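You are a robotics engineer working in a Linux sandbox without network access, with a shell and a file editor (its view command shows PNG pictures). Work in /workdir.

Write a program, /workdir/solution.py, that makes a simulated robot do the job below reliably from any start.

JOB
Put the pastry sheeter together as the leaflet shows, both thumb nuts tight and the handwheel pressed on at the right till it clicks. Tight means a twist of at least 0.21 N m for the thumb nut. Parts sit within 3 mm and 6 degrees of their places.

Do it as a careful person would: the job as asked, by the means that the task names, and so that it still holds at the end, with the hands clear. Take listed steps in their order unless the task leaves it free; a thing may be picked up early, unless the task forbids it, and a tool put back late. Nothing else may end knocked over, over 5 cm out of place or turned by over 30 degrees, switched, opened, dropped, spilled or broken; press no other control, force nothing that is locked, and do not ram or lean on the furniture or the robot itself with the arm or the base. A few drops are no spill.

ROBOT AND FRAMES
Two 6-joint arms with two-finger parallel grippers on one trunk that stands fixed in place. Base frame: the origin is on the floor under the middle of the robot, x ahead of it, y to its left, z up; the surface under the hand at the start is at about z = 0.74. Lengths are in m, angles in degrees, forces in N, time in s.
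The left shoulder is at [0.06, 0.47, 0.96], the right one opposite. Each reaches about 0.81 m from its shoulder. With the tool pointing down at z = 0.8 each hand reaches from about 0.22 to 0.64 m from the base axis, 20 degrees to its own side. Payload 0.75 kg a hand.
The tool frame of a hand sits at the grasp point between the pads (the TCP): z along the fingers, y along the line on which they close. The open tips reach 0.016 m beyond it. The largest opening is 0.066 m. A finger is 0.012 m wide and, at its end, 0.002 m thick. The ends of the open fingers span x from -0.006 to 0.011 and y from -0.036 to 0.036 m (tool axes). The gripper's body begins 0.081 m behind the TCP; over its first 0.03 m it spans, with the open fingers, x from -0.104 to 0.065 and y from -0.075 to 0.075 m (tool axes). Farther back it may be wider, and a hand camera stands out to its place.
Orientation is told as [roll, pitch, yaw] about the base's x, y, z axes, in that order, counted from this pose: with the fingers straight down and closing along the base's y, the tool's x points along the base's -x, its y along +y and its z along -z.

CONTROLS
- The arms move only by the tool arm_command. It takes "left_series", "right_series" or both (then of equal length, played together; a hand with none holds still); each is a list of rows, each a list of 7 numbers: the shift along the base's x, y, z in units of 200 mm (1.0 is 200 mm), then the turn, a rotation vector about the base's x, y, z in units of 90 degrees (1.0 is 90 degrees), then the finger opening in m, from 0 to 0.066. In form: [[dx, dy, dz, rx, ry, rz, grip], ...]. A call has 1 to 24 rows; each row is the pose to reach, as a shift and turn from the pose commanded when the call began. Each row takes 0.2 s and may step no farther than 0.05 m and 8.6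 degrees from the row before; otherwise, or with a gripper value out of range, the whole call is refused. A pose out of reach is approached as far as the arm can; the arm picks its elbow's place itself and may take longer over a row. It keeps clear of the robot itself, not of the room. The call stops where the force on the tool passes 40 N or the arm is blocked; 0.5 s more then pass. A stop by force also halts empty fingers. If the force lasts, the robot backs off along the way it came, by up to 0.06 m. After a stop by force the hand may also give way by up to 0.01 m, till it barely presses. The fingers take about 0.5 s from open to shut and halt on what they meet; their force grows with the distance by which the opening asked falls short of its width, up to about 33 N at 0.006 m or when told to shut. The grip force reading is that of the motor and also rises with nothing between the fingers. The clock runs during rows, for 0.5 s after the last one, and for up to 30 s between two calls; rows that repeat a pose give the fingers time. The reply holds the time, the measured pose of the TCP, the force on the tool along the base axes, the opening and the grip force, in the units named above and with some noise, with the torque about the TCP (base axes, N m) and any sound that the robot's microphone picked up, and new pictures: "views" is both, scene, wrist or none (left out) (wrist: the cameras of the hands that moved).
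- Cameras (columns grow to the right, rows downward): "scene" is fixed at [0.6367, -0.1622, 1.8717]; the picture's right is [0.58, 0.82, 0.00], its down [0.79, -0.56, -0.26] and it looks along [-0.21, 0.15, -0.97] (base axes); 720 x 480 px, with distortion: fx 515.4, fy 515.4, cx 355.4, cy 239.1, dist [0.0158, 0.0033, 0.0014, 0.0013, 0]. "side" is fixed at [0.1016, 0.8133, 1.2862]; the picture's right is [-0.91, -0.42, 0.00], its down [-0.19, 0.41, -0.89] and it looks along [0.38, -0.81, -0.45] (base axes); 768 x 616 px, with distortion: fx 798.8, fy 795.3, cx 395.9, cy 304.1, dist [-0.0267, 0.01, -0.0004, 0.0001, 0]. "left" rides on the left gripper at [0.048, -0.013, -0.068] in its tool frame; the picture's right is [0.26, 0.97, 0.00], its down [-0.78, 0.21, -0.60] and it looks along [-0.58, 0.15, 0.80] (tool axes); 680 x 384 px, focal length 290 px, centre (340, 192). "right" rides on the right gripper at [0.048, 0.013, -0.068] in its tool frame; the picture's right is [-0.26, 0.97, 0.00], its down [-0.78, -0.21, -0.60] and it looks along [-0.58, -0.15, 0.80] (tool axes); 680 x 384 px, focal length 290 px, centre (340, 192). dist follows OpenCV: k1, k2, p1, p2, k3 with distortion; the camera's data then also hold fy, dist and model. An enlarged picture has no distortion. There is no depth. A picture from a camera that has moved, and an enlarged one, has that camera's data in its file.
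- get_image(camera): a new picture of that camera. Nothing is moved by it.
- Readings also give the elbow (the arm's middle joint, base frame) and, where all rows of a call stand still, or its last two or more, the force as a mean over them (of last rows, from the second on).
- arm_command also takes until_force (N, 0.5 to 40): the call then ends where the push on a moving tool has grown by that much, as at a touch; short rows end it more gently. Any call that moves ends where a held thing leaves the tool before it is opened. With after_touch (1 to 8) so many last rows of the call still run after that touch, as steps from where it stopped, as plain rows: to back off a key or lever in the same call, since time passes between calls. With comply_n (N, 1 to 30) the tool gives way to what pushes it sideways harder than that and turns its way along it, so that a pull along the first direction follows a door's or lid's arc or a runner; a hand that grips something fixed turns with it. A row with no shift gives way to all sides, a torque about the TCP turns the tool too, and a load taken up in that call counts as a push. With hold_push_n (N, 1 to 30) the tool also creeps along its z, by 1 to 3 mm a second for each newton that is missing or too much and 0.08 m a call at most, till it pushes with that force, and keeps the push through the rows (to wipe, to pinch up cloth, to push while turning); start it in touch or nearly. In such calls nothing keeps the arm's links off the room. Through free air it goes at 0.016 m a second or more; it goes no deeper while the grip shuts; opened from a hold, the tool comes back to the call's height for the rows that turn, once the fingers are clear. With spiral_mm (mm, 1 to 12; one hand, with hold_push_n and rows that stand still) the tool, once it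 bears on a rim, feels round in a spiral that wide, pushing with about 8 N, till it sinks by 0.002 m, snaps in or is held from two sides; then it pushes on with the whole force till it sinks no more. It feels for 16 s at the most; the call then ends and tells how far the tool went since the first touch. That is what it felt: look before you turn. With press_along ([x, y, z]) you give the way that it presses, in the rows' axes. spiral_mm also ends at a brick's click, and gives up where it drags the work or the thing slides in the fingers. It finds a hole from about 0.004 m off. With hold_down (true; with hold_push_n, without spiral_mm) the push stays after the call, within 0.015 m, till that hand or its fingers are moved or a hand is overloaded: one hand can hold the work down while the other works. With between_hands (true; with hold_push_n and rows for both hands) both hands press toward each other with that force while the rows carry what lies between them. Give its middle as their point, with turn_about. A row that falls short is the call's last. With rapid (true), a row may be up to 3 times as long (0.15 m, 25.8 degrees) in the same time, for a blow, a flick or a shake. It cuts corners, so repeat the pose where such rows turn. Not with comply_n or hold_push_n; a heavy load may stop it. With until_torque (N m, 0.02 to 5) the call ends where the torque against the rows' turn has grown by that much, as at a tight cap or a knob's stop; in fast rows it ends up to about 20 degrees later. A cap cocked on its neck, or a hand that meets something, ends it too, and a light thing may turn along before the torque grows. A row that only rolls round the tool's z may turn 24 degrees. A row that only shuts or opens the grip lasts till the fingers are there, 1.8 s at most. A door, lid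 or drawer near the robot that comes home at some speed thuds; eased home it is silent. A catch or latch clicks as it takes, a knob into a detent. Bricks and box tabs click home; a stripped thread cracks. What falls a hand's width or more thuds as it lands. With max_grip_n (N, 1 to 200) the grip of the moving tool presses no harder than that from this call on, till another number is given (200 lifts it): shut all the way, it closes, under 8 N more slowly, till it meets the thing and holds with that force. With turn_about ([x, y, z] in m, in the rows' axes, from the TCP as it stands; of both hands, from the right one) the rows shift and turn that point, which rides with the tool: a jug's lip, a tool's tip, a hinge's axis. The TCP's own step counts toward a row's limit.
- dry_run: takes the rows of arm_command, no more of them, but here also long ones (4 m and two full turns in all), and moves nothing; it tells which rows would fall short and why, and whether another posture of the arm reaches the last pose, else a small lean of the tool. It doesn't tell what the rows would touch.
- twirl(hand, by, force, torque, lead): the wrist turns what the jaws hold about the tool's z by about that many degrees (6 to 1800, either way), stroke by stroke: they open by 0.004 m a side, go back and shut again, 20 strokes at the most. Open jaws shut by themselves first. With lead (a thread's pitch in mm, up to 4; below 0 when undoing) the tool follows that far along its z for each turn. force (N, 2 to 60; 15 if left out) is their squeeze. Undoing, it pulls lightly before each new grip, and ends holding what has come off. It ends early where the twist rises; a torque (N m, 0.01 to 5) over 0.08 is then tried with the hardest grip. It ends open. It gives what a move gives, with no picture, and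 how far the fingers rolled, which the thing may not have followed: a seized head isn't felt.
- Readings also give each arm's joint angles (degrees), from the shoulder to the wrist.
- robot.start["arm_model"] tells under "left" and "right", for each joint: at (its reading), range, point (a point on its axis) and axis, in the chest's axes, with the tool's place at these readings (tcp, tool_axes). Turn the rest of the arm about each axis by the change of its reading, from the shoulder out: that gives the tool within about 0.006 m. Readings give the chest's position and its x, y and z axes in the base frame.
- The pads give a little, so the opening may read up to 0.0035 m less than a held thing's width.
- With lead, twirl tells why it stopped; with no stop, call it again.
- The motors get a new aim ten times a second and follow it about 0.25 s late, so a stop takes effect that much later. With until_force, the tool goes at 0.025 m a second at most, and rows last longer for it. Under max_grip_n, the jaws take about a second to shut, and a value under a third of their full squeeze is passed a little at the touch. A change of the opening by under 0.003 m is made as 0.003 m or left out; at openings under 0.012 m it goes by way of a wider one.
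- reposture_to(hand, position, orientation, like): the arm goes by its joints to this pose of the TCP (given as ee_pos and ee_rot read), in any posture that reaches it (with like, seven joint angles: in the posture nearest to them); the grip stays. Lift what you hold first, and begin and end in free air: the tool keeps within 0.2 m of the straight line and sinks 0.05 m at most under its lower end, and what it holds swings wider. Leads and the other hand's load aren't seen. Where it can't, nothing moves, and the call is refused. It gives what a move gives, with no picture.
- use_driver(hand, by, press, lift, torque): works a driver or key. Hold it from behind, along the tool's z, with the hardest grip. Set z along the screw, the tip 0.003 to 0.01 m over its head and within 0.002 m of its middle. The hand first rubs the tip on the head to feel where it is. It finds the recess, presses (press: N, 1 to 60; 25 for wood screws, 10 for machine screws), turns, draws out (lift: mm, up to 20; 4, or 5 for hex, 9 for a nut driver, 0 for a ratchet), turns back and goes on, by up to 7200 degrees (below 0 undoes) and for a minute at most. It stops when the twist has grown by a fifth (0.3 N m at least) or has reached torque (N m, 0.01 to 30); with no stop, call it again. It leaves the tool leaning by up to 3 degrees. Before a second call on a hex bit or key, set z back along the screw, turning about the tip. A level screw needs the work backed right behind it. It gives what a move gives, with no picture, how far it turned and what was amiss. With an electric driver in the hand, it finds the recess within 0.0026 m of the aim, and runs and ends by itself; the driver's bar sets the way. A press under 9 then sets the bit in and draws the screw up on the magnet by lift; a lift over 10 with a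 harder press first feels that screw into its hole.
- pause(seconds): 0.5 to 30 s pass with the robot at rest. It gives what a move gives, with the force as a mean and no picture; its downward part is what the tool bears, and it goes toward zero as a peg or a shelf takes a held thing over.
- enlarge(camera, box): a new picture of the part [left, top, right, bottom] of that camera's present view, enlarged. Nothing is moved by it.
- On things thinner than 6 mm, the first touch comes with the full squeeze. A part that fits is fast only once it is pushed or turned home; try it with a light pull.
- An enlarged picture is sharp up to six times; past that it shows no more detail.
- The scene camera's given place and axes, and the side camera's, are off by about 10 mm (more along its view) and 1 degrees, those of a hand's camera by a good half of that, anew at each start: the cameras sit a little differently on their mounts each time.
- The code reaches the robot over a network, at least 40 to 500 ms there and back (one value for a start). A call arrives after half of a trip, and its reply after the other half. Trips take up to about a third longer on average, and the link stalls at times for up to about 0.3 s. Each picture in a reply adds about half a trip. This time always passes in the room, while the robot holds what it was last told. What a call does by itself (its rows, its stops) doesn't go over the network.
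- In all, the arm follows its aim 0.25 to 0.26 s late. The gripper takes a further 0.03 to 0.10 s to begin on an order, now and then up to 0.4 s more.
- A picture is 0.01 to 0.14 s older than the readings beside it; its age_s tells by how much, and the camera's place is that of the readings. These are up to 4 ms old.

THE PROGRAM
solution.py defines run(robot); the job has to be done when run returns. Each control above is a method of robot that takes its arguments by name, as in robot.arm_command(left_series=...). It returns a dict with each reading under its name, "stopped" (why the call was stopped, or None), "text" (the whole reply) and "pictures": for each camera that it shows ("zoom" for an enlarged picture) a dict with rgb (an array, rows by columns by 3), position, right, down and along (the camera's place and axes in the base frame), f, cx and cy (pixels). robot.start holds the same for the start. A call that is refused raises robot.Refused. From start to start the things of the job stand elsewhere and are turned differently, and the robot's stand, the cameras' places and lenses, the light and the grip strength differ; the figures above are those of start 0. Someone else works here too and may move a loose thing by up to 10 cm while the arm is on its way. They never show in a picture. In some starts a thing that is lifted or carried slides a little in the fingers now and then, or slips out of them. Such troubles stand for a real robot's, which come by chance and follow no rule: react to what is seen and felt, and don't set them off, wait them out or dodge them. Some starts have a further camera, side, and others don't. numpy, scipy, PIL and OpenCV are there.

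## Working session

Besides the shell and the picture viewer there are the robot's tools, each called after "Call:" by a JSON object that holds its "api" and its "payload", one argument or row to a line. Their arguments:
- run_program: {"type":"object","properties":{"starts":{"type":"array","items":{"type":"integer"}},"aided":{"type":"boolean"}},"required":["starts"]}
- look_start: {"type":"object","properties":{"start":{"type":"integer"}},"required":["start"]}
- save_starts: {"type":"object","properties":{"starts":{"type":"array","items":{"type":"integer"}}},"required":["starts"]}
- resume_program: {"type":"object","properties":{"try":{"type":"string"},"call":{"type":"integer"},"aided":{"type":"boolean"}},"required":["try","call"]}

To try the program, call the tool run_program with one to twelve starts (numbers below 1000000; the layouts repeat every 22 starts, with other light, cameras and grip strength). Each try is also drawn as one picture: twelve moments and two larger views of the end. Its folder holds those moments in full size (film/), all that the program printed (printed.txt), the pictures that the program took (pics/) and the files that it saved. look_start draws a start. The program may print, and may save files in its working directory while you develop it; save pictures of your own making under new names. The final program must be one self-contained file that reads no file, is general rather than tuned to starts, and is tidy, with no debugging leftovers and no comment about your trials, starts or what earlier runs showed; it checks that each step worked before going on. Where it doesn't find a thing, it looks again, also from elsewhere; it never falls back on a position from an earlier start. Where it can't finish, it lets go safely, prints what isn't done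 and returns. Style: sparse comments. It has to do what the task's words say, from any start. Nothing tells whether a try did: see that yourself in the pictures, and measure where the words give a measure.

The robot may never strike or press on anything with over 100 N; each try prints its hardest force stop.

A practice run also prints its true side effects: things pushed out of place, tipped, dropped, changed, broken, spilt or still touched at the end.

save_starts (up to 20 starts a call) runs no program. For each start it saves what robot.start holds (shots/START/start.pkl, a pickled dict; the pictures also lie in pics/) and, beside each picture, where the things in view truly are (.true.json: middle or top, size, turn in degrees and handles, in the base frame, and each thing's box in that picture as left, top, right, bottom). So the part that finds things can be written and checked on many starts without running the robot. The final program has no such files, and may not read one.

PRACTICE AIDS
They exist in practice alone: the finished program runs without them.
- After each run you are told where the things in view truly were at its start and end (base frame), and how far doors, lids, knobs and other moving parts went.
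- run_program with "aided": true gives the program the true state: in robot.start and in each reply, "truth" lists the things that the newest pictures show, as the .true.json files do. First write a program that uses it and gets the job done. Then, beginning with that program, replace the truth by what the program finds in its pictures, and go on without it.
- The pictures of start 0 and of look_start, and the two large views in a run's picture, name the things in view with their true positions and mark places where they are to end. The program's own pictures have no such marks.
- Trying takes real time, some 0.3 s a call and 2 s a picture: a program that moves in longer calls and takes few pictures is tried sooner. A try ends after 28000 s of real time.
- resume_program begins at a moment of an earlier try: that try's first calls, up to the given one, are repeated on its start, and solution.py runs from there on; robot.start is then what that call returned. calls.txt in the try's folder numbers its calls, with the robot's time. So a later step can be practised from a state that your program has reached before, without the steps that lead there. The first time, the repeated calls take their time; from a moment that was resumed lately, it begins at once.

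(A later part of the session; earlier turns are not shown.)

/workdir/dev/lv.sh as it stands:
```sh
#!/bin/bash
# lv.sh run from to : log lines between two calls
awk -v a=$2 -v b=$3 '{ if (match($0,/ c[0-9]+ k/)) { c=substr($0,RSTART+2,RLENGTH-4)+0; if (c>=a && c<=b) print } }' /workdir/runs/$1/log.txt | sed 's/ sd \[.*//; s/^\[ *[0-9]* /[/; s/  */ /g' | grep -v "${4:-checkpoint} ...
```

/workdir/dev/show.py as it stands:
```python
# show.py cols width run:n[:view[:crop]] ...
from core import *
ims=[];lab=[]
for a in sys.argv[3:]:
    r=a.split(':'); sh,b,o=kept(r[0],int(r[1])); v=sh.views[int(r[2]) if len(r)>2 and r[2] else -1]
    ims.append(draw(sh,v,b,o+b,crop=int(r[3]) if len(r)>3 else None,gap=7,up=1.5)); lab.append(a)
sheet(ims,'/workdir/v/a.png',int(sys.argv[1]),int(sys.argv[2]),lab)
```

```bash
cd /workdir/dev && export OMP_NUM_THREADS=1 && ./lv.sh 019_start0 240 300 'checkpoint\|above' 120 | head -32; ./lv.sh 019_start0 366 370;  ./lv.sh 019_start0 546 588;  ./lv.sh 019_start7 500 550 'checkpoint\|above'; python3 show.py 3 520 019_start0:107 019_start0:76 019_start0:159:0 019_start0:160:0 019_start0:167:0 019_start7:138:0
```

```text
[c241 k73] at grasp [-0.16 -0.44 1.05 -0.12 0.27 0.01]
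[c242 k73] shut 19.9 of 20.7 force 32.8 [ 0.38 -0.64 0.94 -0.1 0.07 -0.09]
[c245 k73] feel 0.80 n 695 scale 1 [-0.06 -0.14 0.24 -0.07 0.21 0.06]
[c245 k74] plan left gap block: left g384 w21 cost 0.6 via 0 tilt [30] open 34 rel 2 
[c249 k74] feel 0.87 n 700 scale 0.4 [-0.13 -0.05 0.15 0.13 -0. 0.08]
[c249 k75] sight left wrong 0.6 score 0.79 n 867 [-0.74 -0.63 0.8 0.17 -0.14 0.04]
[c251 k76] peck [ 4.15 -2.22 67.33 -0.18 -1.82 -0.12]
[c254 k76] peck [ 3.18 -0.95 66.32 -0.66 -1.31 0.37]
[c257 k76] feel 0.86 n 698 scale 0.4 [ 0.01 -0.18 -0.08 0.38 -0.03 0.11]
[c257 k77] sight left wrong 0.6 score 0.77 n 926 [-0.9 -0.29 0.52 0.06 -0.13 0.08]
[c259 k78] peck [ 4.52 -1.21 67.36 -0.5 -1.66 -0.05]
[c262 k78] peck [ 5.39 -1.77 67.51 -0.58 -1.45 0. ]
[c265 k78] feel 0.86 n 697 scale 0.4 [ 0.05 0.03 -0.03 -0.03 0.08 0. ]
[c265 k79] sight left wrong 0.6 score 0.79 n 908 [-0.74 -0.65 0.88 0.13 -0.15 0.04]
[c267 k80] peck [ 4.16 -3.18 67.81 -0.12 -1.55 -0.8 ]
[c270 k80] peck [ 4.87 -2.43 67.79 -0.62 -1.55 -0.21]
[c273 k80] feel 0.86 n 709 scale 0.4 [ 0.05 -0.07 -0.01 0.09 0.11 0.06]
[c273 k81] sight left wrong 0.6 score 0.79 n 906 [-0.79 -0.36 0.7 0.11 -0.07 0.05]
[c275 k82] peck [ 4.85 -2.75 67.57 -0.54 -1.67 -0.3 ]
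[c278 k82] peck [ 4.02 -2.9 67.43 -0.86 -1.48 0.2 ]
[c281 k82] feel 0.86 n 703 scale 0.4 [ 0.03 -0.03 -0.01 0.05 0.06 0.05]
[c281 k83] sight left wrong 0.6 score 0.78 n 966 [-0.73 -0.42 0.5 0.07 -0.18 0.05]
[c283 k84] peck [ 6.3 -1.35 67.44 -0.25 -1.95 -0.26]
[c286 k84] peck [ 5.61 -1.78 67.36 -0.59 -1.63 -0.27]
[c287 k84] TROUBLE the left gap block does not enter
[c288 k84] == left gap block
[c288 k84] plan left gap block: left g384 w21 cost 0.6 via 0 tilt [30] open 34 rel 2 
[c291 k84] feel 0.86 n 700 scale 0.4 [ 0.02 -0.01 -0.01 0.02 0.06 0.01]
[c291 k85] sight left wrong 0.6 score 0.76 n 919 [-0.34 -0.42 0.63 0.12 -0.02 0.03]
[c293 k86] peck [ 1.05 -0.3 65.81 0.01 -0.75 -0.37]
[c296 k86] peck [ 1.11 0.75 63.85 -0.32 -0.45 0.13]
[c297 k86] down 0 [ 0.13 0.13 5.17 -0.19 -0.3 -0.14]
[c366 k104] sight left wrong 0.5 score 0.79 n 856 [-0.18 0.02 0.51 0.01 0.12 0.05]
[c366 k105] inspect left top block 0.91 n 284 [ 0.8 -0.12 -1.45 0.44 -0.75 0.3 ]
[c366 k106] == right top block
[c366 k106] plan right top block: left g70 w21 cost 8.7 via 1 tilt [15, 15] open 34 rel 0 p=[-125. -40. 0.] r=[0. 0. 0.]
[c369 k106] recheck top block 0.89 0.15 n 246 p=[-30.6 145.9 -0.3] r=[ 1.1 -0.6 171.5] by [-0.35 -0.04 -0.2 ]
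[c369 k106] identify 0.15 rank 0.33 vs 0.33 p=[-30.6 145.9 -0.3] r=[ 1.1 -0.6 171.4]
[c369 k107] TROUBLE the top block is no longer where it was
[c370 k107] == right top block
[c546 k153] sight right wrong 0.6 score 0.76 n 451 [ 1.69 -0.77 0.34 0.05 0.34 0.18]
[c546 k154] inspect front dough table 0.83 n 1107 [-0.04 0.76 0.27 0.07 0.33 -0.48]
[c546 k155] == finger guard
[c546 k155] plan finger guard: right g23 w3 cost 0.8 via 0 tilt [30, 30] open 16 rel 1 
[c548 k155] recheck finger guard 0.92 0.92 n 246 p=[-169.8 0.6 22.1] r=[ 0.1 0.3 -0. ] by [0.39 0.42 1.03]
[c550 k156] at grasp [-1.23 -1.12 -0.79 -0.1 0.23 0.34]
[c551 k156] shut 2.0 of 3.1 force 33.2 [-0.84 -1.57 -0.9 -0.2 0.05 0.34]
[c554 k156] feel 0.89 n 285 scale 1 [-1.01 0.39 -2. 0.75 0.38 -0.7 ]
[c554 k157] plan finger guard: right g70 w3 cost 0.3 via 0 tilt [30] open 16 rel 1 
[c556 k157] feel 0.85 n 237 scale 0.4 [-0.19 0.11 0.04 -0.58 -0.81 -0.15]
[c556 k158] sight right wrong 0.5 score 0.74 n 108 [-0.02 -0.9 0. -0.13 -0.01 -0.03]
[c557 k159] above [-0.1 3.07 43.41 0.49 -0.14 -0.15]
[c558 k159] peck [ 1.64 1.84 37.31 1.2 -0.3 -0.4 ]
[c560 k159] above [-1.01 -0.4 40.63 -0.22 0.1 0. ]
[c561 k159] peck [ 0.38 -0.16 33.94 0.6 -0.23 -0.04]
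[c563 k159] feel 0.88 n 241 scale 0.4 [ 0.52 0.23 -0.64 0.1 3.05 -0.16]
[c563 k160] sight right wrong 0.5 score 0.72 n 178 [-0.03 -0.91 0.4 -0.11 -0.04 0.02]
[c564 k161] above [-0.38 0.43 43.31 0.19 -0.08 0.04]
[c565 k161] peck [ 0.43 1.82 34.42 0.79 -0.14 -0.27]
[c567 k161] above [-1.06 1.45 39.97 0.19 0.18 0.19]
[c568 k161] peck [ 0.71 1.18 32.84 0.79 0.02 -0.27]
[c569 k161] down 0 [ 0.87 1.85 13.53 1.1 -0.4 -0.32]
[c570 k161] down 5 [ 0.94 2.02 7.07 1.2 -0.23 -0.23]
[c571 k161] down 12 [ 1.69 3.29 7. 1.6 -0.47 -0.5 ]
[c572 k161] down 20 [ 1.76 4.58 6.92 2.31 -0.53 -0.48]
[c577 k161] sight right wrong 0.5 score 0.74 n 326 [ 0.49 -0.88 0.75 -0.08 0.02 0.13]
[c577 k162] inspect finger guard 0.33 n 400 [-1.91 0.12 4. -0.01 0.96 2.18]
[c577 k163] == bridge plate
[c577 k163] plan bridge plate: left g1 w14 cost 2.5 via 0 tilt [60, 60] open 27 rel 1 
[c580 k163] recheck bridge plate 0.82 0.82 n 497 p=[-75.3 288.7 8.9] r=[-0.1 0. 0. ] by [ 0.02 -1.15 1.5 ]
[c581 k164] at grasp [ 1.02 -1.47 -0.09 -0.19 -0.27 0.1 ]
[c582 k164] shut 13.4 of 14.0 force 33.8 [ 1.33 -1.52 -0.39 -0.2 -0.32 0.18]
[c585 k164] feel 0.73 n 275 scale 1 [ 0.71 -0.35 -0.77 -0.05 0.08 0.13]
[c585 k165] plan bridge plate: left g36 w14 cost 1.6 via 0 tilt [60] open 27 rel 1 
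[c588 k165] feel 0.86 n 277 scale 0.4 [-0.33 0.45 0.59 0.19 0.09 -0.29]
[c588 k166] sight left wrong 0.6 score 0.00 n 0 [0. 0. 0. 0. 0. 0.]
[c588 k167] TROUBLE the sheeter cannot be made out from the hand
[c500 k122] sight right wrong 0.5 score 0.83 n 493 [ 0.98 -0.46 -0.06 -0.03 0.2 -0.08]
[c500 k123] inspect front dough table 0.78 n 1122 [ 0.1 0.21 0.13 0.23 0.04 -0.24]
[c500 k124] == finger guard
[c500 k124] plan finger guard: right g6 w3 cost 0.3 via 0 tilt [14, 15] open 16 rel 1 
[c503 k124] recheck finger guard 0.92 0.92 n 299 p=[-170.4 2.3 22.4] r=[-0.5 0. 0.1] by [-1.81 2.29 0.29]
[c505 k125] at grasp [ 1.33 -0.38 -0.25 0.09 -0.33 0.13]
[c506 k125] shut 2.0 of 3.1 force 30.8 [ 0.3 -0.94 -1.36 -0.11 -0.14 0.18]
[c508 k125] feel 0.91 n 149 scale 1 [-0.07 -0.31 0.01 -0.16 -0.43 -0.16]
[c508 k126] plan finger guard: right g70 w3 cost 0.4 via 0 tilt [15] open 16 rel 1 
[c510 k126] feel 0.91 n 144 scale 0.4 [-0.19 -0.11 0.4 -0.05 -0.69 -0.13]
[c510 k127] sight right wrong 0.6 score 0.60 n 48 [ 0.03 -0.05 -0.02 -0.02 -0. -0. ]
[c512 k128] peck [ 1.73 1.66 34.91 0.79 -0.49 -0.11]
[c515 k128] peck [ 1.58 1.81 34.97 0.6 -0.49 0.2 ]
[c517 k128] feel 0.90 n 156 scale 0.4 [-0.22 -0.06 0.47 0.12 -0.59 0.18]
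[c517 k129] sight right wrong 0.6 score 0.59 n 51 [-0.02 -0.18 0.12 -0.04 0.01 -0.05]
[c519 k130] peck [ 1.82 1.37 34.39 0.38 -0.23 0.03]
[c522 k130] peck [ 1.54 0.93 34.52 0.57 -0.32 -0. ]
[c524 k130] feel 0.90 n 152 scale 0.4 [-0.17 -0.07 0.34 -0.07 -0.44 0.1 ]
[c524 k131] sight right wrong 0.6 score 0.63 n 56 [ 0.14 -0.04 0.04 -0.06 0.03 -0.1 ]
[c526 k132] peck [ 1.38 0.5 33.85 0.51 -0.35 -0.18]
[c529 k132] peck [-0.05 0.12 29.28 0.11 0.04 -0.27]
[c530 k132] down 0 [ 0.23 3.51 9.77 1.09 -0.37 -0.24]
[c531 k132] down 5 [ 0.46 3.53 9.59 1.19 -0.56 -0.01]
[c532 k132] down 12 [ 0.56 3.57 9.32 1.38 -0.85 -0. ]
[c533 k132] down 20 [ 0.98 3.79 9.11 1.88 -1.14 -0.01]
[c537 k132] sight right wrong 0.6 score 0.75 n 227 [ 0.25 0.08 0.01 -0.08 0.04 0.04]
[c537 k133] inspect finger guard 0.82 n 312 [ 0.57 -1.21 13.01 -6.5 0.21 -0.37]
[c537 k134] == bridge plate
[c537 k134] plan bridge plate: left g31 w14 cost 1.3 via 0 tilt [30, 30] open 27 rel 1 
[c540 k134] recheck bridge plate 0.86 0.86 n 412 p=[-75.1 289.6 8.8] r=[ 0. -0.2 0. ] by [-0.2 0.23 1.69]
[c544 k135] at grasp [-0.39 0.82 -0.67 0.14 0.08 -0.55]
[c545 k135] shut 13.5 of 14.0 force 30.6 [-0.49 0.92 -0.97 0.14 0.08 -0.55]
[c547 k135] feel 0.81 n 406 scale 1 [-0.14 0.19 0.43 0.27 -0.23 0.34]
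[c547 k136] plan bridge plate: left g36 w14 cost 0.7 via 0 tilt [30] open 27 rel 1 
[c550 k136] feel 0.62 n 391 scale 0.4 [-3.01 0.36 2.39 -1.2 -2.79 0.06]
[c550 k137] sight left wrong 0.6 score 0.17 n 2 [ 0. -0.06 0.03 -0.02 -0. -0. ]
[c550 k138] TROUBLE the sheeter cannot be made out from the hand
```

View /workdir/v/a.png

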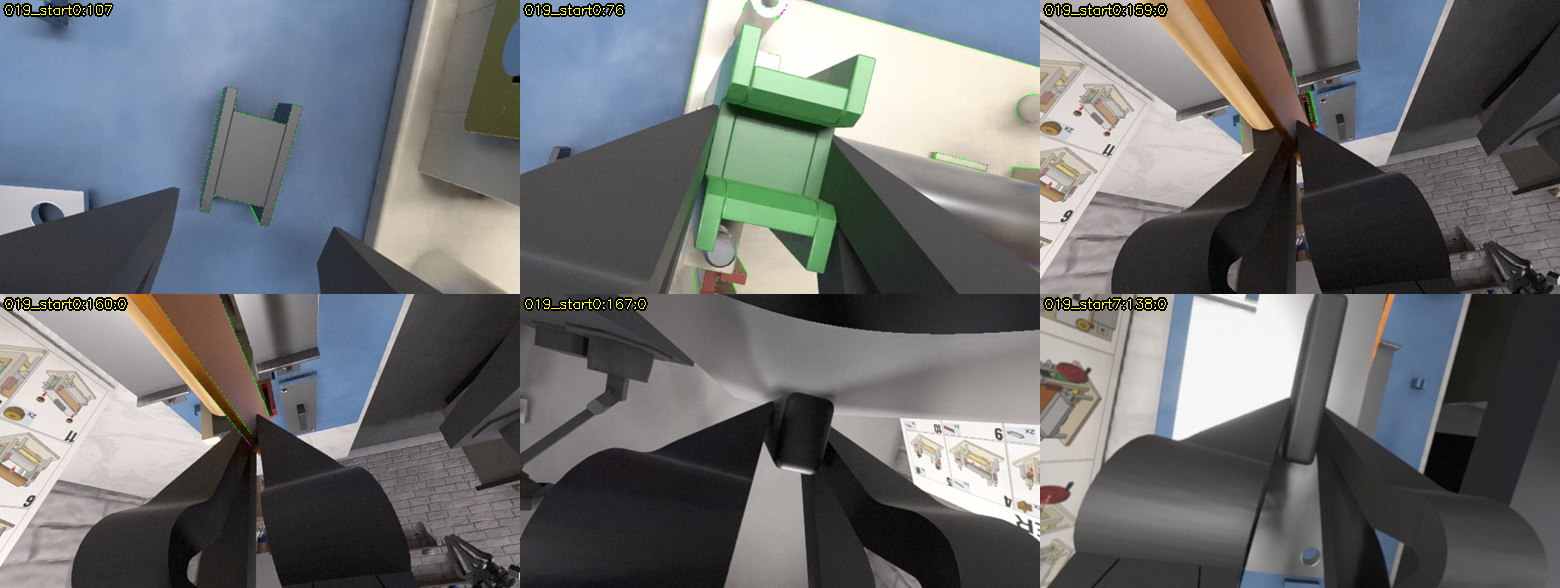

